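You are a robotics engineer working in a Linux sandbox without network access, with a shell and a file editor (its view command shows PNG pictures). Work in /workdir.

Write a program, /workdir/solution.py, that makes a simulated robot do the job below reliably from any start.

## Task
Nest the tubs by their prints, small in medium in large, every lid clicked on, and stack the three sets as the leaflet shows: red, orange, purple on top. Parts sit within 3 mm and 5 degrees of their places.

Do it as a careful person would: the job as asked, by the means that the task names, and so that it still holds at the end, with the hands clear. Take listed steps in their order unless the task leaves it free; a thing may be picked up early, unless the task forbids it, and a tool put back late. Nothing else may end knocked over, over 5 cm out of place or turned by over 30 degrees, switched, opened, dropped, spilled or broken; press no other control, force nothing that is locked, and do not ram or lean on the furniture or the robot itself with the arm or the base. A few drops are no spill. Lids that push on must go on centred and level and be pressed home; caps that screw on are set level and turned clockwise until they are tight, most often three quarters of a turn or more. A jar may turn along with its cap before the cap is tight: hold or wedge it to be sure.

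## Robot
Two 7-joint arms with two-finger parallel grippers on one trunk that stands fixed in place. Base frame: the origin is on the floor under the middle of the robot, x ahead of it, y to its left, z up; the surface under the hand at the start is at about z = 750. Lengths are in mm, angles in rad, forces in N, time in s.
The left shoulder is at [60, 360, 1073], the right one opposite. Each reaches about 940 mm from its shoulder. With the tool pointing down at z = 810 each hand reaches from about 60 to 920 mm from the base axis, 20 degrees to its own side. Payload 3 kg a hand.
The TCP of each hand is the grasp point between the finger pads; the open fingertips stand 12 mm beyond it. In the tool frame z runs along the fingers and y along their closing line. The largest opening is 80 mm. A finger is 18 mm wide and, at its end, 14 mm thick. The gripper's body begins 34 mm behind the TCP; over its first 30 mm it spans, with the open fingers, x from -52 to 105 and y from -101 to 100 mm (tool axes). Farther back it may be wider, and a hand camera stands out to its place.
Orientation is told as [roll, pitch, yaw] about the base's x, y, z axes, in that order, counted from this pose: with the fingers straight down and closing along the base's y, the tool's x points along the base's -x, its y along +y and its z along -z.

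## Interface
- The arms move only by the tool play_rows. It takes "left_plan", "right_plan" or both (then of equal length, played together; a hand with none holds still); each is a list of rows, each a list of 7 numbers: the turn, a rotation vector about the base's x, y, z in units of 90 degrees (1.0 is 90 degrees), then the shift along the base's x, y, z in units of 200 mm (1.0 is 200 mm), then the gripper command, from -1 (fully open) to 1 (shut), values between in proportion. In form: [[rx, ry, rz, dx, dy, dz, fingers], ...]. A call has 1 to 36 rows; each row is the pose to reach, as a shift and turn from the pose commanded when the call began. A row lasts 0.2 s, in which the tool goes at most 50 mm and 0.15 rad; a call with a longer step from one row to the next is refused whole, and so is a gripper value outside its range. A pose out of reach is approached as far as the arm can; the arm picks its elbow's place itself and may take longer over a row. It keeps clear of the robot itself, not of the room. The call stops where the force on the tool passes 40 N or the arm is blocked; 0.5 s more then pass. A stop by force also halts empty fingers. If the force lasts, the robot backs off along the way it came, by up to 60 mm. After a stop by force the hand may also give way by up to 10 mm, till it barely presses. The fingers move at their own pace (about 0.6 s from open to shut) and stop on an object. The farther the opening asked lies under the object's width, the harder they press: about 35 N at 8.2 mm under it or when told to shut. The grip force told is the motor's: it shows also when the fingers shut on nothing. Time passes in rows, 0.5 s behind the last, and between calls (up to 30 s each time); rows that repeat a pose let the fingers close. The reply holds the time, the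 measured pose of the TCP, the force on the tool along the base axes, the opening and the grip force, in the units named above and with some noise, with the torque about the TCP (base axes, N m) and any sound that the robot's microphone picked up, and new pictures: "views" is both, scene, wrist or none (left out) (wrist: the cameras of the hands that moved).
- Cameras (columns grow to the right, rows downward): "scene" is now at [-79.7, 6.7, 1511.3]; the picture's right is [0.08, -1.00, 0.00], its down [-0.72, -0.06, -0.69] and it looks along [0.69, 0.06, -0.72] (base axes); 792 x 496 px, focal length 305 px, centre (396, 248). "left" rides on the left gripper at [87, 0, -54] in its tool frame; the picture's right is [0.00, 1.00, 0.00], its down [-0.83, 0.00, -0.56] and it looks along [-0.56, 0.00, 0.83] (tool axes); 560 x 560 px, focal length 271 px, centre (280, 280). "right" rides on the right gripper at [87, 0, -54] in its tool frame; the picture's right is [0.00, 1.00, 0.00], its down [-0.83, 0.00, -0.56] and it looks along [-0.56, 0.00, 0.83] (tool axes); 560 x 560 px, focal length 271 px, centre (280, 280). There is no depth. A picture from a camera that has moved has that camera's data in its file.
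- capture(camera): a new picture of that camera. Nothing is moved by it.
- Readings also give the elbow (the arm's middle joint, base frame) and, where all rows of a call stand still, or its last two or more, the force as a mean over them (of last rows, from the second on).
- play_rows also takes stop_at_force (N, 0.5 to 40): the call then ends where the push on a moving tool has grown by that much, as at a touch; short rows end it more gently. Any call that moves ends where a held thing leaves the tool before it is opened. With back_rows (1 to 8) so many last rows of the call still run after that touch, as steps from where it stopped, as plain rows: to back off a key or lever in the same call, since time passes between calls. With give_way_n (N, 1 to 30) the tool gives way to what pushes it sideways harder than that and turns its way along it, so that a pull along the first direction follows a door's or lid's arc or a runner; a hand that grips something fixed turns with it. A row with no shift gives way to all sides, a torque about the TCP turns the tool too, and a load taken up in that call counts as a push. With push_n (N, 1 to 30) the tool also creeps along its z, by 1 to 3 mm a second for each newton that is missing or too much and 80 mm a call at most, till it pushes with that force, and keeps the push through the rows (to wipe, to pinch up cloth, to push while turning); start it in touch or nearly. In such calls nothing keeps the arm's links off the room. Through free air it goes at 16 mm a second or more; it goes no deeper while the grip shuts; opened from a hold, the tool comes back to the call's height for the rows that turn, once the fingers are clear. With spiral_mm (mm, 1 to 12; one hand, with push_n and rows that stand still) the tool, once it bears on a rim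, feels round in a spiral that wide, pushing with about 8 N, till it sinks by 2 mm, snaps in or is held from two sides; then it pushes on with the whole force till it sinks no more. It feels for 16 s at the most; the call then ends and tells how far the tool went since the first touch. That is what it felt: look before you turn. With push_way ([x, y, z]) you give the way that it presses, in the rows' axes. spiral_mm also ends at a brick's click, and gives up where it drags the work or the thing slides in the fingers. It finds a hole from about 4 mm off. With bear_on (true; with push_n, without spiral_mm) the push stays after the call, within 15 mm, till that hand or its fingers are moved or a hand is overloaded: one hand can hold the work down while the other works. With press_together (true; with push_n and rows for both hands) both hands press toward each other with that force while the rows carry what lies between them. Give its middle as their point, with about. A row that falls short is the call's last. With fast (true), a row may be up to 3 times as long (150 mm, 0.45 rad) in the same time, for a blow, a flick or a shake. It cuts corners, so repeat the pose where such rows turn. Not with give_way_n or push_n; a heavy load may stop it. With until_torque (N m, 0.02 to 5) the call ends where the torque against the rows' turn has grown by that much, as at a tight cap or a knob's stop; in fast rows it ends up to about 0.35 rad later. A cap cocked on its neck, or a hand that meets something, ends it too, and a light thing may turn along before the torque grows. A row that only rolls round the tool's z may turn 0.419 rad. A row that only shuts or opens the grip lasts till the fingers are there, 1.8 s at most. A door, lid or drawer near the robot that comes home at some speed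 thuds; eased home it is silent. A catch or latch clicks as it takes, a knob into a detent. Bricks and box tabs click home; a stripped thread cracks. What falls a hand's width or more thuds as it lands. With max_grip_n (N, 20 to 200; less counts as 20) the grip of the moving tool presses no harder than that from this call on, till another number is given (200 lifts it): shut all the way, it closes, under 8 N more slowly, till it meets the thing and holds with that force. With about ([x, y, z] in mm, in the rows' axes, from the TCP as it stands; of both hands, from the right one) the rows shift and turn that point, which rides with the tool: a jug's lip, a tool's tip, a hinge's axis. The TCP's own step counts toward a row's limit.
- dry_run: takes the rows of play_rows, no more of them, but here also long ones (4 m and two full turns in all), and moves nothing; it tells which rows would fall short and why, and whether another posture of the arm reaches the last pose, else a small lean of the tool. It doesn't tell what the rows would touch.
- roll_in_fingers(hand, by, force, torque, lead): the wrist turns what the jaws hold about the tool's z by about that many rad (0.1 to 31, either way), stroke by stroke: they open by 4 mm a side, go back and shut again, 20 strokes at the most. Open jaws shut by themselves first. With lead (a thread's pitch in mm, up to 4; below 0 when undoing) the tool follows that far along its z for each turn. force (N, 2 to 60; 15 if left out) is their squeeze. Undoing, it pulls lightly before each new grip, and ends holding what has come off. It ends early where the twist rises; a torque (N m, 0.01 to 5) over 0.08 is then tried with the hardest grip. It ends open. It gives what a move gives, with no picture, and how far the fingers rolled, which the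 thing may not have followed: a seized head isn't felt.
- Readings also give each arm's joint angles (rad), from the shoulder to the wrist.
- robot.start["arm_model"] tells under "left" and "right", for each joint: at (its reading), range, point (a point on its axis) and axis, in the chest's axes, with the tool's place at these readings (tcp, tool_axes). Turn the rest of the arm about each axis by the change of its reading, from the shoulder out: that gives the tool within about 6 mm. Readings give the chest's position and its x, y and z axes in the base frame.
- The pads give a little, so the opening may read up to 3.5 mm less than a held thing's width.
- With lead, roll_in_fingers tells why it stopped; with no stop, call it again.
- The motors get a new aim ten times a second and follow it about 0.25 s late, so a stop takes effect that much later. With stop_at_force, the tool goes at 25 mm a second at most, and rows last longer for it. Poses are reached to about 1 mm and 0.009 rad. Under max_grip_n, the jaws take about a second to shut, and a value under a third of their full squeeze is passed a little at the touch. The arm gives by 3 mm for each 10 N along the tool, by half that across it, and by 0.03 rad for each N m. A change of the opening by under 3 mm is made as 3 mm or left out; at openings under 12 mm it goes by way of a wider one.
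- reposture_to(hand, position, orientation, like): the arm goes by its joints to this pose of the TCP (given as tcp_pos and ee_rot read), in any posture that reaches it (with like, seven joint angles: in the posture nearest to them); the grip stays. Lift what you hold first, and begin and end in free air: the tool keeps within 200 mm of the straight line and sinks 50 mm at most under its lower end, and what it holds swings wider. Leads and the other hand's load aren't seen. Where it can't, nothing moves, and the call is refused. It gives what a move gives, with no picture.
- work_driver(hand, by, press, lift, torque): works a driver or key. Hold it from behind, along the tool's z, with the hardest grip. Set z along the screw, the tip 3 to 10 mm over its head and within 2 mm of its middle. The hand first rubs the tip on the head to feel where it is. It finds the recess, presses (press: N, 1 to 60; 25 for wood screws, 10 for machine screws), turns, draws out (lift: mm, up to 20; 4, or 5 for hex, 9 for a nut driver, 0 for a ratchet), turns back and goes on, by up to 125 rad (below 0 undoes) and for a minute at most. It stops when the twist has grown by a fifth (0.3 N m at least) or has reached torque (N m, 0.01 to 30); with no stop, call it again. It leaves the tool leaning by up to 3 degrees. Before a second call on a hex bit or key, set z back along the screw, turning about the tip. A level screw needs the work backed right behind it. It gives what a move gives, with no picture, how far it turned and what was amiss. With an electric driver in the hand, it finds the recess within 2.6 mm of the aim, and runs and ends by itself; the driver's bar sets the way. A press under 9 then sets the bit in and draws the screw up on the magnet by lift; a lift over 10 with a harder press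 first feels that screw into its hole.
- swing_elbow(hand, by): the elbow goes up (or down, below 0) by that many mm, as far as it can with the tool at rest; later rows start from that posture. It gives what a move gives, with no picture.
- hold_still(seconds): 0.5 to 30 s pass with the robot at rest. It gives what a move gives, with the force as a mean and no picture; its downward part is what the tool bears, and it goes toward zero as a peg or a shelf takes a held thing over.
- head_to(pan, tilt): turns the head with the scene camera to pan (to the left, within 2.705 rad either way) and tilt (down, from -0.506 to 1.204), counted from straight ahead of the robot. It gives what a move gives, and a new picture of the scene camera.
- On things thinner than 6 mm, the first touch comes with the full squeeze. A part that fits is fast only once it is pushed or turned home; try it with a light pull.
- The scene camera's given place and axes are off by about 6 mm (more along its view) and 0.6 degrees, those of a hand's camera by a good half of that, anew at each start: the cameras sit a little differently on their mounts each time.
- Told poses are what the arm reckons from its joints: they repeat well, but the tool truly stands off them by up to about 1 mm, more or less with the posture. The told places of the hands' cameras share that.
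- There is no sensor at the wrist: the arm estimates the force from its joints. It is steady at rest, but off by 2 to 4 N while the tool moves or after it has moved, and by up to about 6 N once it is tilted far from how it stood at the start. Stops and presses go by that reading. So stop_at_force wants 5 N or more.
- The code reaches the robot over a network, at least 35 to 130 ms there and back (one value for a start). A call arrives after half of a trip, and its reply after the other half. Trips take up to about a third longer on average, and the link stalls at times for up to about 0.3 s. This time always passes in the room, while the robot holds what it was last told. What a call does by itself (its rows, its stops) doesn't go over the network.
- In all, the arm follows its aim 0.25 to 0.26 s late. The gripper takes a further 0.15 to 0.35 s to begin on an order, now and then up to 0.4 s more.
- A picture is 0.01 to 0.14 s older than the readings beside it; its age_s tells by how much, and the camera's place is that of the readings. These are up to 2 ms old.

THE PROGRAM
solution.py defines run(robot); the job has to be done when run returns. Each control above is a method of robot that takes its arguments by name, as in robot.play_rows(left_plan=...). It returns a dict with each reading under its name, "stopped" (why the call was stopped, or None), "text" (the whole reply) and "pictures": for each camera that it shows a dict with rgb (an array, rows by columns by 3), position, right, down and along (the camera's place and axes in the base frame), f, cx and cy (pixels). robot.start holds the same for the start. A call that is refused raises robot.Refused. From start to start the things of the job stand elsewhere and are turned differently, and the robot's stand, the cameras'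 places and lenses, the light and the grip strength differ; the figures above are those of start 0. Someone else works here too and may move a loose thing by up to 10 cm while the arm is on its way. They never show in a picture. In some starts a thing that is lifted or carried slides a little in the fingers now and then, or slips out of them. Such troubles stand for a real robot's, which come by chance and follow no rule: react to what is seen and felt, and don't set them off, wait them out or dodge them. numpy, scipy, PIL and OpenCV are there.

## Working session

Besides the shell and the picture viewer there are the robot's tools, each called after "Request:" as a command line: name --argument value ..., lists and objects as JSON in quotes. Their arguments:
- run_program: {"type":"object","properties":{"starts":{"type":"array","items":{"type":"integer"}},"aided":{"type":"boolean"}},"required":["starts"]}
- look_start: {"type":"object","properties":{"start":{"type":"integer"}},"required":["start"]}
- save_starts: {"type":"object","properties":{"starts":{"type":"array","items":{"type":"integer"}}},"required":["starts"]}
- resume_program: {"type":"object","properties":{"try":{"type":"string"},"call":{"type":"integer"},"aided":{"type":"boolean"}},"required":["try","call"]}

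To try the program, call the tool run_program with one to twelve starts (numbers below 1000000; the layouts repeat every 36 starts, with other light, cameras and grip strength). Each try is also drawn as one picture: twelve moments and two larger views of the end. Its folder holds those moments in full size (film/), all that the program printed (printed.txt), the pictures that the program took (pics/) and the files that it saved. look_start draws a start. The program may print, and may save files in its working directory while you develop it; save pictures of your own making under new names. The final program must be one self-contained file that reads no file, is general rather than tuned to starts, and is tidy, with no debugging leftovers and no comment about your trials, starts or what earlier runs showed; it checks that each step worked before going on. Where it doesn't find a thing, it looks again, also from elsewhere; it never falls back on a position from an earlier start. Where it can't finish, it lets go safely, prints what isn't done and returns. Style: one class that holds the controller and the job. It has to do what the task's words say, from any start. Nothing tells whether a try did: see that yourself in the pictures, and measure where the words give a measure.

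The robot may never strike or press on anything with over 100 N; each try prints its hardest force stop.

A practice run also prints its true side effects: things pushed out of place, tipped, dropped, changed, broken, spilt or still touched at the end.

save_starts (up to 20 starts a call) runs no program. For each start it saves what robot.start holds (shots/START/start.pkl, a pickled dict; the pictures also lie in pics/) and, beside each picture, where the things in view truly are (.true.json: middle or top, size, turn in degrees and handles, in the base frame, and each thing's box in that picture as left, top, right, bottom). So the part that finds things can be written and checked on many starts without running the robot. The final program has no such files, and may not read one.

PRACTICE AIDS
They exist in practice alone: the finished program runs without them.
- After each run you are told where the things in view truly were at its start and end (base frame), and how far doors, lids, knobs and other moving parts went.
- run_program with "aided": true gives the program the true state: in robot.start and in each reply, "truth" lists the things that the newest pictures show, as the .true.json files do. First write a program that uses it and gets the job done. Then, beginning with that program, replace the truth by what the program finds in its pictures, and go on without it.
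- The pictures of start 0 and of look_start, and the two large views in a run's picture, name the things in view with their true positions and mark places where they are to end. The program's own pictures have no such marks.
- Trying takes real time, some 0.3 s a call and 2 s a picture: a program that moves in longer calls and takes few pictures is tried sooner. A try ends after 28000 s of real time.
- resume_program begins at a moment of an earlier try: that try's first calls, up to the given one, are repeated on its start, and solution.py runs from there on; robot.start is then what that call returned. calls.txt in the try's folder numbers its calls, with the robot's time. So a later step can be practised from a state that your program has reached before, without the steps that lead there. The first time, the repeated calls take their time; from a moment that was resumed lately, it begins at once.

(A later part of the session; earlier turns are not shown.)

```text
truly, at the start (base frame, mm): large printed tub middle [827.0, -77.0, 784.0], turned 71.0 degrees; medium printed tub middle [738.0, 74.0, 778.0], turned -96.0 degrees; small printed tub middle [594.0, 224.0, 772.0], turned -123.0 degrees; large orange print tub middle [753.0, 510.0, 789.0], turned -90.0 degrees; medium orange print tub middle [669.0, 368.0, 783.0], turned -90.0 degrees; small orange print tub middle [522.0, 526.0, 777.0], turned -90.0 degrees; large grape print tub middle [745.0, -422.0, 789.0], turned -92.0 degrees; medium grape print tub middle [665.0, -277.0, 783.0], turned -92.0 degrees; small grape print tub middle [514.0, -432.0, 777.0], turned -92.0 degrees; large lid middle [746.0, 219.0, 755.0], turned -95.0 degrees; medium lid middle [653.0, -122.0, 755.0], turned -96.0 degrees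; small lid middle [605.0, 26.0, 755.0], turned -99.0 degrees; large orange lid middle [544.0, 381.0, 760.0], turned -90.0 degrees; medium orange lid middle [629.0, 517.0, 760.0], turned -90.0 degrees; small orange lid middle [772.0, 366.0, 760.0], turned -90.0 degrees; large purple lid middle [540.0, -287.0, 760.0], turned -92.0 degrees
truly, at the end (base frame, mm): large printed tub middle [415.0, -68.0, 784.0], turned 76.0 degrees; medium printed tub middle [415.0, -68.0, 781.0], turned -94.0 degrees; small printed tub middle [415.0, -67.0, 778.0], turned -120.0 degrees; large orange print tub middle [415.0, -68.0, 851.0], turned -144.0 degrees; medium orange print tub middle [416.0, -68.0, 848.0], turned -89.0 degrees; large grape print tub middle [416.0, -68.0, 917.0], turned -37.0 degrees; medium grape print tub middle [417.0, -69.0, 914.0], turned -92.0 degrees; small grape print tub middle [418.0, -69.0, 911.0], turned -3.0 degrees; large lid middle [415.0, -68.0, 816.0], turned -111.0 degrees; large orange lid middle [416.0, -68.0, 883.0], turned -90.0 degrees; large purple lid middle [417.0, -68.0, 949.0], turned -92.0 degrees; medium purple lid middle [417.0, -69.0, 940.0], turned -2.0 degrees; small purple lid middle [418.0, -69.0, 931.0], turned -92.0 degrees; porridge oats box middle [582.0, -590.0, 857.0], turned -63.0 degrees; kitchen scale tare button middle [334.0, 617.0, 769.0], slid to -0.0 (shut 0.0, open 2.0); kitchen scale middle [420.0, 672.0, 759.0], turned -90.0 degrees
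truly, parts that move: kitchen scale tare button slides from 0 (shut) to 2 (open) mm: -0 at the start, -0 to -0 on the way, -0 at the end
The medium red tub is in place, 0.6 mm from its seat.
The small red tub is in place, 1.1 mm from its seat.
The small red lid is in place, 0.7 mm from its seat.
The medium red lid is in place, 0.6 mm from its seat.
The large red lid is in place, 0.0 mm from its seat.
The large orange tub is in place, 0.5 mm from its seat.
The medium orange tub is in place, 1.5 mm from its seat.
The small orange tub is in place, 0.6 mm from its seat.
The small orange lid is in place, 0.8 mm from its seat.
The medium orange lid is in place, 1.0 mm from its seat.
The large orange lid is in place, 0.0 mm from its seat.
The large purple tub is in place, 1.4 mm from its seat.
The medium purple tub is in place, 0.4 mm from its seat.
The small purple tub is in place, 0.5 mm from its seat.
The small purple lid is in place, 0.5 mm from its seat.
The medium purple lid is in place, 1.0 mm from its seat.
The large purple lid is in place, 0.0 mm from its seat.
All three sets are nested, closed and stacked.

start 6052: the program ran to its end; ended at 861 s after 691 calls; force stops 0; side effects: none; picture: runs/036_start6052/film.png
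truly, at the start (base frame, mm): large printed tub middle [848.0, -25.0, 784.0], turned -19.0 degrees; medium printed tub middle [724.0, 132.0, 778.0], turned -92.0 degrees; small printed tub middle [577.0, 218.0, 772.0], turned -107.0 degrees; large orange print tub middle [716.0, 561.0, 789.0], turned -90.0 degrees; medium orange print tub middle [631.0, 419.0, 783.0], turned -90.0 degrees; small orange print tub middle [485.0, 579.0, 777.0], turned -90.0 degrees; large grape print tub middle [686.0, -361.0, 789.0], turned -94.0 degrees; medium grape print tub middle [610.0, -214.0, 783.0], turned -94.0 degrees; small grape print tub middle [454.0, -364.0, 777.0], turned -94.0 degrees; large lid middle [714.0, 274.0, 755.0], turned -90.0 degrees; medium lid middle [654.0, -69.0, 755.0], turned -92.0 degrees; small lid middle [541.0, 62.0, 755.0], turned -107.0 degrees; large orange lid middle [506.0, 433.0, 760.0], turned -90.0 degrees; medium orange lid middle [592.0, 569.0, 760.0], turned -90.0 degrees; small orange lid middle [734.0, 417.0, 760.0], turned -90.0 degrees; large purple lid middle [484.0, -220.0, 760.0], turned -94.0 degrees
truly, at the end (base frame, mm): large printed tub middle [359.0, -29.0, 784.0], turned -16.0 degrees; medium printed tub middle [358.0, -30.0, 781.0], turned -94.0 degrees; large orange print tub middle [359.0, -29.0, 850.0], turned -147.0 degrees; medium orange print tub middle [358.0, -30.0, 847.0], turned -92.0 degrees; large grape print tub middle [359.0, -29.0, 917.0], turned -38.0 degrees; medium grape print tub middle [359.0, -30.0, 914.0], turned -93.0 degrees; small grape print tub middle [359.0, -31.0, 911.0], turned -4.0 degrees; large lid middle [359.0, -29.0, 816.0], turned -109.0 degrees; large orange lid middle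 [359.0, -29.0, 882.0], turned -93.0 degrees; large purple lid middle [359.0, -29.0, 948.0], turned -93.0 degrees; medium purple lid middle [359.0, -30.0, 939.0], turned -3.0 degrees; small purple lid middle [359.0, -31.0, 930.0], turned -94.0 degrees; porridge oats box middle [532.0, -540.0, 857.0], turned -63.0 degrees; orange tub tray middle [610.0, 495.0, 756.0], turned -90.0 degrees; kitchen scale tare button middle [284.0, 667.0, 769.0], slid to -0.0 (shut 0.0, open 2.0); grape tub tray middle [584.0, -288.0, 756.0], turned -94.0 degrees
truly, parts that move: kitchen scale tare button slides from 0 (shut) to 2 (open) mm: -0 at the start, -0 to -0 on the way, -0 at the end
The medium red tub is in place, 1.0 mm from its seat.
The small red tub is in place, 0.7 mm from its seat.
The small red lid is in place, 0.2 mm from its seat.
The medium red lid is in place, 1.0 mm from its seat.
The large red lid is in place, 0.0 mm from its seat.
The large orange tub is in place, 1.1 mm from its seat.
The medium orange tub is in place, 0.7 mm from its seat.
The small orange tub is in place, 0.7 mm from its seat.
The small orange lid is in place, 0.3 mm from its seat.
The medium orange lid is in place, 0.7 mm from its seat.
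The large orange lid is in place, 0.0 mm from its seat.
The large purple tub is in place, 0.2 mm from its seat.
The medium purple tub is in place, 0.3 mm from its seat.
The small purple tub is in place, 1.2 mm from its seat.
The small purple lid is in place, 0.9 mm from its seat.
The medium purple lid is in place, 0.6 mm from its seat.
The large purple lid is in place, 0.0 mm from its seat.
All three sets are nested, closed and stacked.

start 7061: the program ran to its end; ended at 939 s after 736 calls; force stops 0; side effects: none; picture: runs/036_start7061/film.png
truly, at the start (base frame, mm): large printed tub middle [855.0, 9.0, 784.0], turned -154.0 degrees; medium printed tub middle [720.0, 188.0, 778.0], turned -90.0 degrees; small printed tub middle [591.0, 268.0, 772.0], turned -95.0 degrees; large orange print tub middle [766.0, 611.0, 789.0], turned -90.0 degrees; medium orange print tub middle [681.0, 469.0, 783.0], turned -90.0 degrees; small orange print tub middle [535.0, 629.0, 777.0], turned -90.0 degrees; large grape print tub middle [740.0, -298.0, 789.0], turned -90.0 degrees; medium grape print tub middle [654.0, -157.0, 783.0], turned -90.0 degrees; small grape print tub middle [509.0, -318.0, 777.0], turned -90.0 degrees; large lid middle [728.0, 329.0, 755.0], turned -90.0 degrees; medium lid middle [656.0, -16.0, 755.0], turned -90.0 degrees; small lid middle [589.0, 107.0, 755.0], turned -95.0 degrees; large orange lid middle [556.0, 483.0, 760.0], turned -90.0 degrees; medium orange lid middle [642.0, 619.0, 760.0], turned -90.0 degrees; small orange lid middle [784.0, 467.0, 760.0], turned -90.0 degrees; large purple lid middle [529.0, -172.0, 760.0], turned -90.0 degrees
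truly, at the end (base frame, mm): large printed tub middle [408.0, 11.0, 784.0], turned -154.0 degrees; medium printed tub middle [408.0, 9.0, 781.0], turned -89.0 degrees; large orange print tub middle [408.0, 11.0, 850.0], turned -142.0 degrees; medium orange print tub middle [409.0, 12.0, 847.0], turned -89.0 degrees; large grape print tub middle [408.0, 12.0, 917.0], turned -36.0 degrees; medium grape print tub middle [408.0, 10.0, 914.0], turned -90.0 degrees; small grape print tub middle [409.0, 10.0, 911.0], turned -1.0 degrees; large lid middle [408.0, 11.0, 816.0], turned -161.0 degrees; large orange lid middle [408.0, 12.0, 882.0], turned -90.0 degrees; large purple lid middle [408.0, 12.0, 948.0], turned -89.0 degrees; medium purple lid middle [408.0, 10.0, 939.0], turned 0.0 degrees; small purple lid middle [408.0, 10.0, 930.0], turned -90.0 degrees; porridge oats box middle [582.0, -490.0, 857.0], turned -63.0 degrees; kitchen scale tare button middle [334.0, 717.0, 769.0], slid to -0.0 (shut 0.0, open 2.0); orange tub tray middle [660.0, 545.0, 756.0], turned -90.0 degrees; kitchen scale middle [420.0, 772.0, 759.0], turned -90.0 degrees
truly, parts that move: kitchen scale tare button slides from 0 (shut) to 2 (open) mm: -0 at the start, -0 to -0 on the way, -0 at the end
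The medium red tub is in place, 0.1 mm from its seat.
The small red tub is in place, 0.5 mm from its seat.
The small red lid is in place, 1.0 mm from its seat.
The medium red lid is in place, 0.7 mm from its seat.
The large red lid is in place, 0.0 mm from its seat.
The large orange tub is in place, 0.2 mm from its seat.
The medium orange tub is in place, 1.5 mm from its seat.
The small orange tub is in place, 0.6 mm from its seat.
The small orange lid is in place, 0.5 mm from its seat.
The medium orange lid is in place, 0.8 mm from its seat.
The large orange lid is in place, 0.0 mm from its seat.
The large purple tub is in place, 0.7 mm from its seat.
The medium purple tub is in place, 1.0 mm from its seat.
The small purple tub is in place, 0.3 mm from its seat.
The small purple lid is in place, 0.7 mm from its seat.
The medium purple lid is in place, 0.9 mm from its seat.
The large purple lid is in place, 0.0 mm from its seat.
All three sets are nested, closed and stacked.

start 8071: the program ran to its end; ended at 908 s after 713 calls; force stops 0; side effects: none; picture: runs/036_start8071/film.png
truly, at the start (base frame, mm): large printed tub middle [808.0, -94.0, 784.0], turned 22.0 degrees; medium printed tub middle [686.0, 82.0, 778.0], turned -87.0 degrees; small printed tub middle [545.0, 172.0, 772.0], turned -86.0 degrees; large orange print tub middle [716.0, 511.0, 789.0], turned -90.0 degrees; medium orange print tub middle [631.0, 369.0, 783.0], turned -90.0 degrees; small orange print tub middle [485.0, 529.0, 777.0], turned -90.0 degrees; large grape print tub middle [687.0, -403.0, 789.0], turned -90.0 degrees; medium grape print tub middle [601.0, -261.0, 783.0], turned -90.0 degrees; small grape print tub middle [456.0, -421.0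, 777.0], turned -90.0 degrees; large lid middle [685.0, 217.0, 755.0], turned -93.0 degrees; medium lid middle [633.0, -125.0, 755.0], turned -87.0 degrees; small lid middle [570.0, 14.0, 755.0], turned -86.0 degrees; large orange lid middle [506.0, 383.0, 760.0], turned -90.0 degrees; medium orange lid middle [592.0, 519.0, 760.0], turned -90.0 degrees; small orange lid middle [734.0, 367.0, 760.0], turned -90.0 degrees; large purple lid middle [476.0, -275.0, 760.0], turned -90.0 degrees
truly, at the end (base frame, mm): large printed tub middle [358.0, -1.0, 784.0], turned 26.0 degrees; medium printed tub middle [358.0, -1.0, 781.0], turned -83.0 degrees; large orange print tub middle [358.0, -1.0, 850.0], turned -144.0 degrees; medium orange print tub middle [358.0, 0.0, 847.0], turned -89.0 degrees; large grape print tub middle [358.0, -1.0, 917.0], turned -36.0 degrees; medium grape print tub middle [358.0, -1.0, 914.0], turned -90.0 degrees; large lid middle [358.0, -1.0, 816.0], turned -163.0 degrees; large orange lid middle [358.0, -1.0, 882.0], turned -90.0 degrees; large purple lid middle [358.0, -1.0, 948.0], turned -90.0 degrees; medium purple lid middle [358.0, -1.0, 939.0], turned 0.0 degrees; small purple lid middle [359.0, -1.0, 930.0], turned -90.0 degrees; porridge oats box middle [532.0, -590.0, 857.0], turned -63.0 degrees; kitchen scale tare button middle [284.0, 617.0, 769.0], slid to -0.0 (shut 0.0, open 2.0); orange tub tray middle [610.0, 445.0, 756.0], turned -90.0 degrees; kitchen scale middle [370.0, 672.0, 759.0], turned -90.0 degrees; grape tub tray middle [581.0, -337.0, 756.0], turned -90.0 degrees
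truly, parts that move: kitchen scale tare button slides from 0 (shut) to 2 (open) mm: -0 at the start, -0 to -0 on the way, -0 at the end
The medium red tub is in place, 0.5 mm from its seat.
The small red tub is in place, 0.8 mm from its seat.
The small red lid is in place, 0.6 mm from its seat.
The medium red lid is in place, 0.7 mm from its seat.
The large red lid is in place, 0.0 mm from its seat.
The large orange tub is in place, 0.4 mm from its seat.
The medium orange tub is in place, 1.0 mm from its seat.
The small orange tub is in place, 0.6 mm from its seat.
The small orange lid is in place, 0.7 mm from its seat.
The medium orange lid is in place, 0.8 mm from its seat.
The large orange lid is in place, 0.0 mm from its seat.
The large purple tub is in place, 0.2 mm from its seat.
The medium purple tub is in place, 0.2 mm from its seat.
The small purple tub is in place, 1.3 mm from its seat.
The small purple lid is in place, 0.3 mm from its seat.
The medium purple lid is in place, 0.6 mm from its seat.
The large purple lid is in place, 0.0 mm from its seat.
All three sets are nested, closed and stacked.

start 9080: the program ran to its end; ended at 836 s after 677 calls; force stops 0; side effects: none; picture: runs/036_start9080/film.png
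truly, at the start (base frame, mm): large printed tub middle [862.0, -13.0, 784.0], turned 90.0 degrees; medium printed tub middle [681.0, 133.0, 778.0], turned -89.0 degrees; small printed tub middle [551.0, 216.0, 772.0], turned 90.0 degrees; large orange print tub middle [716.0, 561.0, 789.0], turned -90.0 degrees; medium orange print tub middle [631.0, 419.0, 783.0], turned -90.0 degrees; small orange print tub middle [485.0, 579.0, 777.0], turned -90.0 degrees; large grape print tub middle [687.0, -356.0, 789.0], turned -88.0 degrees; medium grape print tub middle [598.0, -216.0, 783.0], turned -88.0 degrees; small grape print tub middle [457.0, -381.0, 777.0], turned -88.0 degrees; large lid middle [709.0, 276.0, 755.0], turned -86.0 degrees; medium lid middle [622.0, -72.0, 755.0], turned -89.0 degrees; small lid middle [569.0, 81.0, 755.0], turned -103.0 degrees; large orange lid middle [506.0, 433.0, 760.0], turned -90.0 degrees; medium orange lid middle [592.0, 569.0, 760.0], turned -90.0 degrees; small orange lid middle [734.0, 417.0, 760.0], turned -90.0 degrees; large purple lid middle [473.0, -234.0, 760.0], turned -88.0 degrees
truly, at the end (base frame, mm): large printed tub middle [369.0, -7.0, 784.0], turned 90.0 degrees; medium printed tub middle [368.0, -7.0, 781.0], turned -93.0 degrees; large orange print tub middle [369.0, -7.0, 850.0], turned -144.0 degrees; medium orange print tub middle [370.0, -7.0, 847.0], turned -90.0 degrees; large grape print tub middle [369.0, -7.0, 917.0], turned -35.0 degrees; medium grape print tub middle [369.0, -7.0, 914.0], turned -88.0 degrees; large lid middle [369.0, -7.0, 816.0], turned -179.0 degrees; large orange lid middle [369.0, -7.0, 882.0], turned -90.0 degrees; large purple lid middle [369.0, -7.0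, 948.0], turned -89.0 degrees; medium purple lid middle [369.0, -7.0, 939.0], turned 1.0 degrees; small purple lid middle [369.0, -8.0, 930.0], turned -89.0 degrees; porridge oats box middle [532.0, -540.0, 857.0], turned -63.0 degrees; orange tub tray middle [610.0, 495.0, 756.0], turned -90.0 degrees; kitchen scale tare button middle [284.0, 667.0, 769.0], slid to -0.0 (shut 0.0, open 2.0); grape tub tray middle [579.0, -293.0, 756.0], turned -88.0 degrees; kitchen scale middle [370.0, 722.0, 759.0], turned -90.0 degrees
truly, parts that move: kitchen scale tare button slides from 0 (shut) to 2 (open) mm: -0 at the start, -0 to -0 on the way, -0 at the end
The medium red tub is in place, 0.9 mm from its seat.
The small red tub is in place, 0.5 mm from its seat.
The small red lid is in place, 0.6 mm from its seat.
The medium red lid is in place, 0.7 mm from its seat.
The large red lid is in place, 0.0 mm from its seat.
The large orange tub is in place, 0.2 mm from its seat.
The medium orange tub is in place, 1.2 mm from its seat.
The small orange tub is in place, 0.8 mm from its seat.
The small orange lid is in place, 0.2 mm from its seat.
The medium orange lid is in place, 0.6 mm from its seat.
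The large orange lid is in place, 0.0 mm from its seat.
The large purple tub is in place, 0.3 mm from its seat.
The medium purple tub is in place, 0.6 mm from its seat.
The small purple tub is in place, 0.7 mm from its seat.
The small purple lid is in place, 0.6 mm from its seat.
The medium purple lid is in place, 0.5 mm from its seat.
The large purple lid is in place, 0.0 mm from its seat.
All three sets are nested, closed and stacked.

start 10089: the program ran to its end; ended at 838 s after 684 calls; force stops 0; side effects: none; picture: runs/036_start10089/film.png
truly, at the start (base frame, mm): large printed tub middle [839.0, 6.0, 784.0], turned 178.0 degrees; medium printed tub middle [697.0, 119.0, 778.0], turned -90.0 degrees; small printed tub middle [558.0, 230.0, 772.0], turned 79.0 degrees; large orange print tub middle [716.0, 561.0, 789.0], turned -90.0 degrees; medium orange print tub middle [631.0, 419.0, 783.0], turned -90.0 degrees; small orange print tub middle [485.0, 579.0, 777.0], turned -90.0 degrees; large grape print tub middle [686.0, -358.0, 789.0], turned -87.0 degrees; medium grape print tub middle [593.0, -221.0, 783.0], turned -87.0 degrees; small grape print tub middle [456.0, -389.0, 777.0], turned -87.0 degrees; large lid middle [687.0, 275.0, 755.0], turned -95.0 degrees; medium lid middle [633.0, -84.0, 755.0], turned -90.0 degrees; small lid middle [580.0, 72.0, 755.0], turned -94.0 degrees; large orange lid middle [506.0, 433.0, 760.0], turned -90.0 degrees; medium orange lid middle [592.0, 569.0, 760.0], turned -90.0 degrees; small orange lid middle [734.0, 417.0, 760.0], turned -90.0 degrees; large purple lid middle [469.0, -242.0, 760.0], turned -87.0 degrees
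truly, at the end (base frame, mm): large printed tub middle [387.0, -21.0, 784.0], turned -179.0 degrees; medium printed tub middle [388.0, -21.0, 781.0], turned -88.0 degrees; large orange print tub middle [387.0, -21.0, 850.0], turned -145.0 degrees; medium orange print tub middle [387.0, -21.0, 847.0], turned -90.0 degrees; large grape print tub middle [387.0, -21.0, 917.0], turned -34.0 degrees; medium grape print tub middle [387.0, -21.0, 914.0], turned -87.0 degrees; small grape print tub middle [387.0, -23.0, 911.0], turned 3.0 degrees; large lid middle [387.0, -21.0, 816.0], turned -165.0 degrees; large orange lid middle [387.0, -21.0, 882.0], turned -89.0 degrees; large purple lid middle [387.0, -21.0, 948.0], turned -87.0 degrees; medium purple lid middle [387.0, -21.0, 939.0], turned 3.0 degrees; small purple lid middle [387.0, -22.0, 930.0], turned -86.0 degrees; porridge oats box middle [532.0, -540.0, 857.0], turned -63.0 degrees; orange tub tray middle [610.0, 495.0, 756.0], turned -90.0 degrees; kitchen scale tare button middle [284.0, 667.0, 769.0], slid to -0.0 (shut 0.0, open 2.0); grape tub tray middle [576.0, -298.0, 756.0], turned -87.0 degrees
truly, parts that move: kitchen scale tare button slides from 0 (shut) to 2 (open) mm: -0 at the start, -0 to -0 on the way, -0 at the end
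The medium red tub is in place, 0.9 mm from its seat.
The small red tub is in place, 0.9 mm from its seat.
The small red lid is in place, 0.7 mm from its seat.
The medium red lid is in place, 0.8 mm from its seat.
The large red lid is in place, 0.0 mm from its seat.
The large orange tub is in place, 0.1 mm from its seat.
The medium orange tub is in place, 0.8 mm from its seat.
The small orange tub is in place, 0.7 mm from its seat.
The small orange lid is in place, 0.8 mm from its seat.
The medium orange lid is in place, 0.3 mm from its seat.
The large orange lid is in place, 0.0 mm from its seat.
The large purple tub is in place, 0.3 mm from its seat.
The medium purple tub is in place, 0.8 mm from its seat.
The small purple tub is in place, 0.5 mm from its seat.
The small purple lid is in place, 0.7 mm from its seat.
The medium purple lid is in place, 0.2 mm from its seat.
The large purple lid is in place, 0.0 mm from its seat.
All three sets are nested, closed and stacked.

start 11099: the program ran to its end; ended at 858 s after 689 calls; force stops 0; side effects: none; picture: runs/036_start11099/film.png
truly, at the start (base frame, mm): large printed tub middle [815.0, -57.0, 784.0], turned 70.0 degrees; medium printed tub middle [720.0, 88.0, 778.0], turned -90.0 degrees; small printed tub middle [583.0, 181.0, 772.0], turned 74.0 degrees; large orange print tub middle [766.0, 511.0, 789.0], turned -90.0 degrees; medium orange print tub middle [681.0, 369.0, 783.0], turned -90.0 degrees; small orange print tub middle [535.0, 529.0, 777.0], turned -90.0 degrees; large grape print tub middle [740.0, -404.0, 789.0], turned -94.0 degrees; medium grape print tub middle [664.0, -257.0, 783.0], turned -94.0 degrees; small grape print tub middle [508.0, -407.0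, 777.0], turned -94.0 degrees; large lid middle [713.0, 225.0, 755.0], turned -87.0 degrees; medium lid middle [656.0, -116.0, 755.0], turned -90.0 degrees; small lid middle [629.0, -8.0, 755.0], turned -90.0 degrees; large orange lid middle [556.0, 383.0, 760.0], turned -90.0 degrees; medium orange lid middle [642.0, 519.0, 760.0], turned -90.0 degrees; small orange lid middle [784.0, 367.0, 760.0], turned -90.0 degrees; large purple lid middle [539.0, -262.0, 760.0], turned -94.0 degrees
truly, at the end (base frame, mm): large printed tub middle [418.0, 31.0, 784.0], turned 68.0 degrees; medium printed tub middle [418.0, 31.0, 781.0], turned -95.0 degrees; large orange print tub middle [418.0, 31.0, 850.0], turned -93.0 degrees; medium orange print tub middle [418.0, 31.0, 847.0], turned -93.0 degrees; large grape print tub middle [418.0, 31.0, 917.0], turned -39.0 degrees; medium grape print tub middle [419.0, 31.0, 914.0], turned -94.0 degrees; large lid middle [418.0, 31.0, 816.0], turned -163.0 degrees; large orange lid middle [418.0, 31.0, 882.0], turned -93.0 degrees; large purple lid middle [418.0, 31.0, 948.0], turned -94.0 degrees; medium purple lid middle [419.0, 31.0, 939.0], turned -3.0 degrees; small purple lid middle [419.0, 30.0, 930.0], turned -94.0 degrees; porridge oats box middle [582.0, -590.0, 857.0], turned -63.0 degrees; kitchen scale tare button middle [334.0, 617.0, 769.0], slid to -0.0 (shut 0.0, open 2.0); kitchen scale middle [420.0, 672.0, 759.0], turned -90.0 degrees; orange tub tray middle [660.0, 445.0, 756.0], turned -90.0 degrees; grape tub tray middle [638.0, -331.0, 756.0], turned -94.0 degrees
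truly, parts that move: kitchen scale tare button slides from 0 (shut) to 2 (open) mm: -0 at the start, -0 to -0 on the way, -0 at the end
The medium red tub is in place, 0.9 mm from its seat.
The small red tub is in place, 1.2 mm from its seat.
The small red lid is in place, 0.7 mm from its seat.
The medium red lid is in place, 0.4 mm from its seat.
The large red lid is in place, 0.0 mm from its seat.
The large orange tub is in place, 0.1 mm from its seat.
The medium orange tub is in place, 1.1 mm from its seat.
The small orange tub is in place, 0.4 mm from its seat.
The small orange lid is in place, 1.0 mm from its seat.
The medium orange lid is in place, 0.9 mm from its seat.
The large orange lid is in place, 0.0 mm from its seat.
The large purple tub is in place, 0.2 mm from its seat.
The medium purple tub is in place, 0.1 mm from its seat.
The small purple tub is in place, 0.4 mm from its seat.
The small purple lid is in place, 0.9 mm from its seat.
The medium purple lid is in place, 0.6 mm from its seat.
The large purple lid is in place, 0.0 mm from its seat.
All three sets are nested, closed and stacked.

start 12108: the program ran to its end; ended at 880 s after 704 calls; force stops 0; side effects: none; picture: runs/036_start12108/film.png
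truly, at the start (base frame, mm): large printed tub middle [862.0, -45.0, 784.0], turned -89.0 degrees; medium printed tub middle [720.0, 88.0, 778.0], turned -90.0 degrees; small printed tub middle [593.0, 209.0, 772.0], turned 11.0 degrees; large orange print tub middle [766.0, 511.0, 789.0], turned -90.0 degrees; medium orange print tub middle [681.0, 369.0, 783.0], turned -90.0 degrees; small orange print tub middle [535.0, 529.0, 777.0], turned -90.0 degrees; large grape print tub middle [759.0, -389.0, 789.0], turned -89.0 degrees; medium grape print tub middle [673.0, -248.0, 783.0], turned -89.0 degrees; small grape print tub middle [529.0, -410.0, 777.0], turned -89.0 degrees; large lid middle [725.0, 228.0, 755.0], turned -90.0 degrees; medium lid middle [656.0, -116.0, 755.0], turned -90.0 degrees; small lid middle [614.0, 13.0, 755.0], turned -96.0 degrees; large orange lid middle [556.0, 383.0, 760.0], turned -90.0 degrees; medium orange lid middle [642.0, 519.0, 760.0], turned -90.0 degrees; small orange lid middle [784.0, 367.0, 760.0], turned -90.0 degrees; large purple lid middle [548.0, -263.0, 760.0], turned -89.0 degrees
truly, at the end (base frame, mm): large printed tub middle [438.0, -69.0, 784.0], turned -87.0 degrees; medium printed tub middle [437.0, -69.0, 781.0], turned -90.0 degrees; small printed tub middle [437.0, -68.0, 778.0], turned 11.0 degrees; large orange print tub middle [438.0, -69.0, 850.0], turned -143.0 degrees; medium orange print tub middle [437.0, -68.0, 847.0], turned -88.0 degrees; large grape print tub middle [438.0, -69.0, 917.0], turned -35.0 degrees; medium grape print tub middle [438.0, -69.0, 914.0], turned -89.0 degrees; small grape print tub middle [437.0, -70.0, 911.0], turned 0.0 degrees; large lid middle [438.0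, -69.0, 816.0], turned -162.0 degrees; large orange lid middle [438.0, -69.0, 882.0], turned -89.0 degrees; large purple lid middle [438.0, -69.0, 948.0], turned -89.0 degrees; medium purple lid middle [438.0, -69.0, 939.0], turned 1.0 degrees; small purple lid middle [437.0, -70.0, 930.0], turned -89.0 degrees; porridge oats box middle [582.0, -590.0, 857.0], turned -63.0 degrees; kitchen scale tare button middle [334.0, 617.0, 769.0], slid to -0.0 (shut 0.0, open 2.0); kitchen scale middle [420.0, 672.0, 759.0], turned -90.0 degrees
truly, parts that move: kitchen scale tare button slides from 0 (shut) to 2 (open) mm: -0 at the start, -0 to -0 on the way, -0 at the end
The medium red tub is in place, 1.1 mm from its seat.
The small red tub is in place, 0.9 mm from its seat.
The small red lid is in place, 0.6 mm from its seat.
The medium red lid is in place, 0.7 mm from its seat.
The large red lid is in place, 0.0 mm from its seat.
The large orange tub is in place, 0.5 mm from its seat.
The medium orange tub is in place, 0.3 mm from its seat.
The small orange tub is in place, 0.5 mm from its seat.
The small orange lid is in place, 0.7 mm from its seat.
The medium orange lid is in place, 0.7 mm from its seat.
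The large orange lid is in place, 0.0 mm from its seat.
The large purple tub is in place, 0.2 mm from its seat.
The medium purple tub is in place, 0.2 mm from its seat.
The small purple tub is in place, 0.7 mm from its seat.
The small purple lid is in place, 0.6 mm from its seat.
The medium purple lid is in place, 0.3 mm from its seat.
The large purple lid is in place, 0.0 mm from its seat.
All three sets are nested, closed and stacked.

start 13117: the program ran to its end; ended at 856 s after 704 calls; force stops 0; side effects: none; picture: runs/036_start13117/film.png
truly, at the start (base frame, mm): large printed tub middle [893.0, 80.0, 784.0], turned -146.0 degrees; medium printed tub middle [720.0, 238.0, 778.0], turned -90.0 degrees; small printed tub middle [579.0, 327.0, 772.0], turned -88.0 degrees; large orange print tub middle [766.0, 661.0, 789.0], turned -90.0 degrees; medium orange print tub middle [681.0, 519.0, 783.0], turned -90.0 degrees; small orange print tub middle [535.0, 679.0, 777.0], turned -90.0 degrees; large grape print tub middle [738.0, -243.0, 789.0], turned -89.0 degrees; medium grape print tub middle [649.0, -103.0, 783.0], turned -89.0 degrees; small grape print tub middle [507.0, -267.0, 777.0], turned -89.0 degrees; large lid middle [728.0, 379.0, 755.0], turned -90.0 degrees; medium lid middle [656.0, 34.0, 755.0], turned -90.0 degrees; small lid middle [598.0, 168.0, 755.0], turned -88.0 degrees; large orange lid middle [556.0, 533.0, 760.0], turned -90.0 degrees; medium orange lid middle [642.0, 669.0, 760.0], turned -90.0 degrees; small orange lid middle [784.0, 517.0, 760.0], turned -90.0 degrees; large purple lid middle [524.0, -120.0, 760.0], turned -89.0 degrees
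truly, at the end (base frame, mm): large printed tub middle [408.0, 79.0, 784.0], turned -147.0 degrees; medium printed tub middle [408.0, 79.0, 781.0], turned -89.0 degrees; large orange print tub middle [408.0, 79.0, 850.0], turned -144.0 degrees; medium orange print tub middle [408.0, 79.0, 847.0], turned -91.0 degrees; large grape print tub middle [408.0, 79.0, 917.0], turned -36.0 degrees; medium grape print tub middle [408.0, 79.0, 914.0], turned -89.0 degrees; small grape print tub middle [408.0, 79.0, 911.0], turned 1.0 degrees; large lid middle [408.0, 79.0, 816.0], turned -161.0 degrees; large orange lid middle [408.0, 79.0, 882.0], turned -90.0 degrees; large purple lid middle [408.0, 79.0, 948.0], turned -89.0 degrees; medium purple lid middle [408.0, 79.0, 939.0], turned 1.0 degrees; small purple lid middle [408.0, 79.0, 930.0], turned -89.0 degrees; porridge oats box middle [582.0, -440.0, 857.0], turned -63.0 degrees; orange tub tray middle [660.0, 595.0, 756.0], turned -90.0 degrees; kitchen scale tare button middle [334.0, 767.0, 769.0], slid to -0.0 (shut 0.0, open 2.0)
truly, parts that move: kitchen scale tare button slides from 0 (shut) to 2 (open) mm: -0 at the start, -0 to -0 on the way, -0 at the end
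The medium red tub is in place, 0.3 mm from its seat.
The small red tub is in place, 0.2 mm from its seat.
The small red lid is in place, 0.4 mm from its seat.
The medium red lid is in place, 0.5 mm from its seat.
The large red lid is in place, 0.0 mm from its seat.
The large orange tub is in place, 0.1 mm from its seat.
The medium orange tub is in place, 0.4 mm from its seat.
The small orange tub is in place, 1.1 mm from its seat.
The small orange lid is in place, 0.7 mm from its seat.
The medium orange lid is in place, 0.8 mm from its seat.
The large orange lid is in place, 0.0 mm from its seat.
The large purple tub is in place, 0.4 mm from its seat.
The medium purple tub is in place, 1.4 mm from its seat.
The small purple tub is in place, 1.4 mm from its seat.
The small purple lid is in place, 0.1 mm from its seat.
The medium purple lid is in place, 0.2 mm from its seat.
The large purple lid is in place, 0.0 mm from its seat.
All three sets are nested, closed and stacked.
```

```bash
cd /workdir && ls && ls runs | tail -30 && wc -l solution.py src/*.py && cat mk.sh
```

```text
__pycache__
allt.pkl
an33.py
bias.py
bias2.py
bias3.py
dbg.png
dev
drift.py
mk.sh
mkres.py
mont.py
off.py
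pics
press.py
rel.py
runs
shots
solution.py
src
start0
sup.py
t1.py
t10.py
t11.py
t12.py
t13.py
t2.py
t3.py
t4.py
t5.py
t6.py
t7.py
t8.py
t9.py
tab.py
touch.py
034_start30
034_start42
034_start54
034_start6
034_start7
034_start8
035_start100
035_start101
035_start102
035_start103
035_start104
035_start105
035_start106
035_start107
035_start42
035_start82
035_start88
035_start99
036_start10089
036_start11099
036_start12108
036_start13117
036_start2016
036_start3025
036_start4034
036_start5043
036_start6052
036_start7061
036_start8071
036_start9080
   981 solution.py
   388 src/a_vision.py
   374 src/a_vision_v024.py
   380 src/a_vision_v028.py
   387 src/a_vision_v032.py
   388 src/a_vision_v035.py
   593 src/b_control.py
   498 src/b_control_v020.py
   552 src/b_control_v024.py
   563 src/b_control_v028.py
   577 src/b_control_v032.py
   593 src/b_control_v035.py
    31 src/x_exp1.py
    74 src/x_exp10.py
    93 src/x_exp11.py
    39 src/x_exp2.py
    32 src/x_exp3.py
     9 src/x_exp4.py
    38 src/x_exp5.py
    46 src/x_exp6.py
    30 src/x_exp7.py
    45 src/x_exp8.py
    44 src/x_exp9.py
    12 src/x_stress.py
    23 src/y_resume.py
    81 src/z_debug.py
  6871 total
#!/bin/bash
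cd /workdir
if [ "$1" = final ]; then cat src/a_vision.py src/b_control.py > solution.py; else cat src/a_vision.py src/b_control.py src/z_debug.py > solution.py; fi
python3 -m py_compile solution.py && echo built
```

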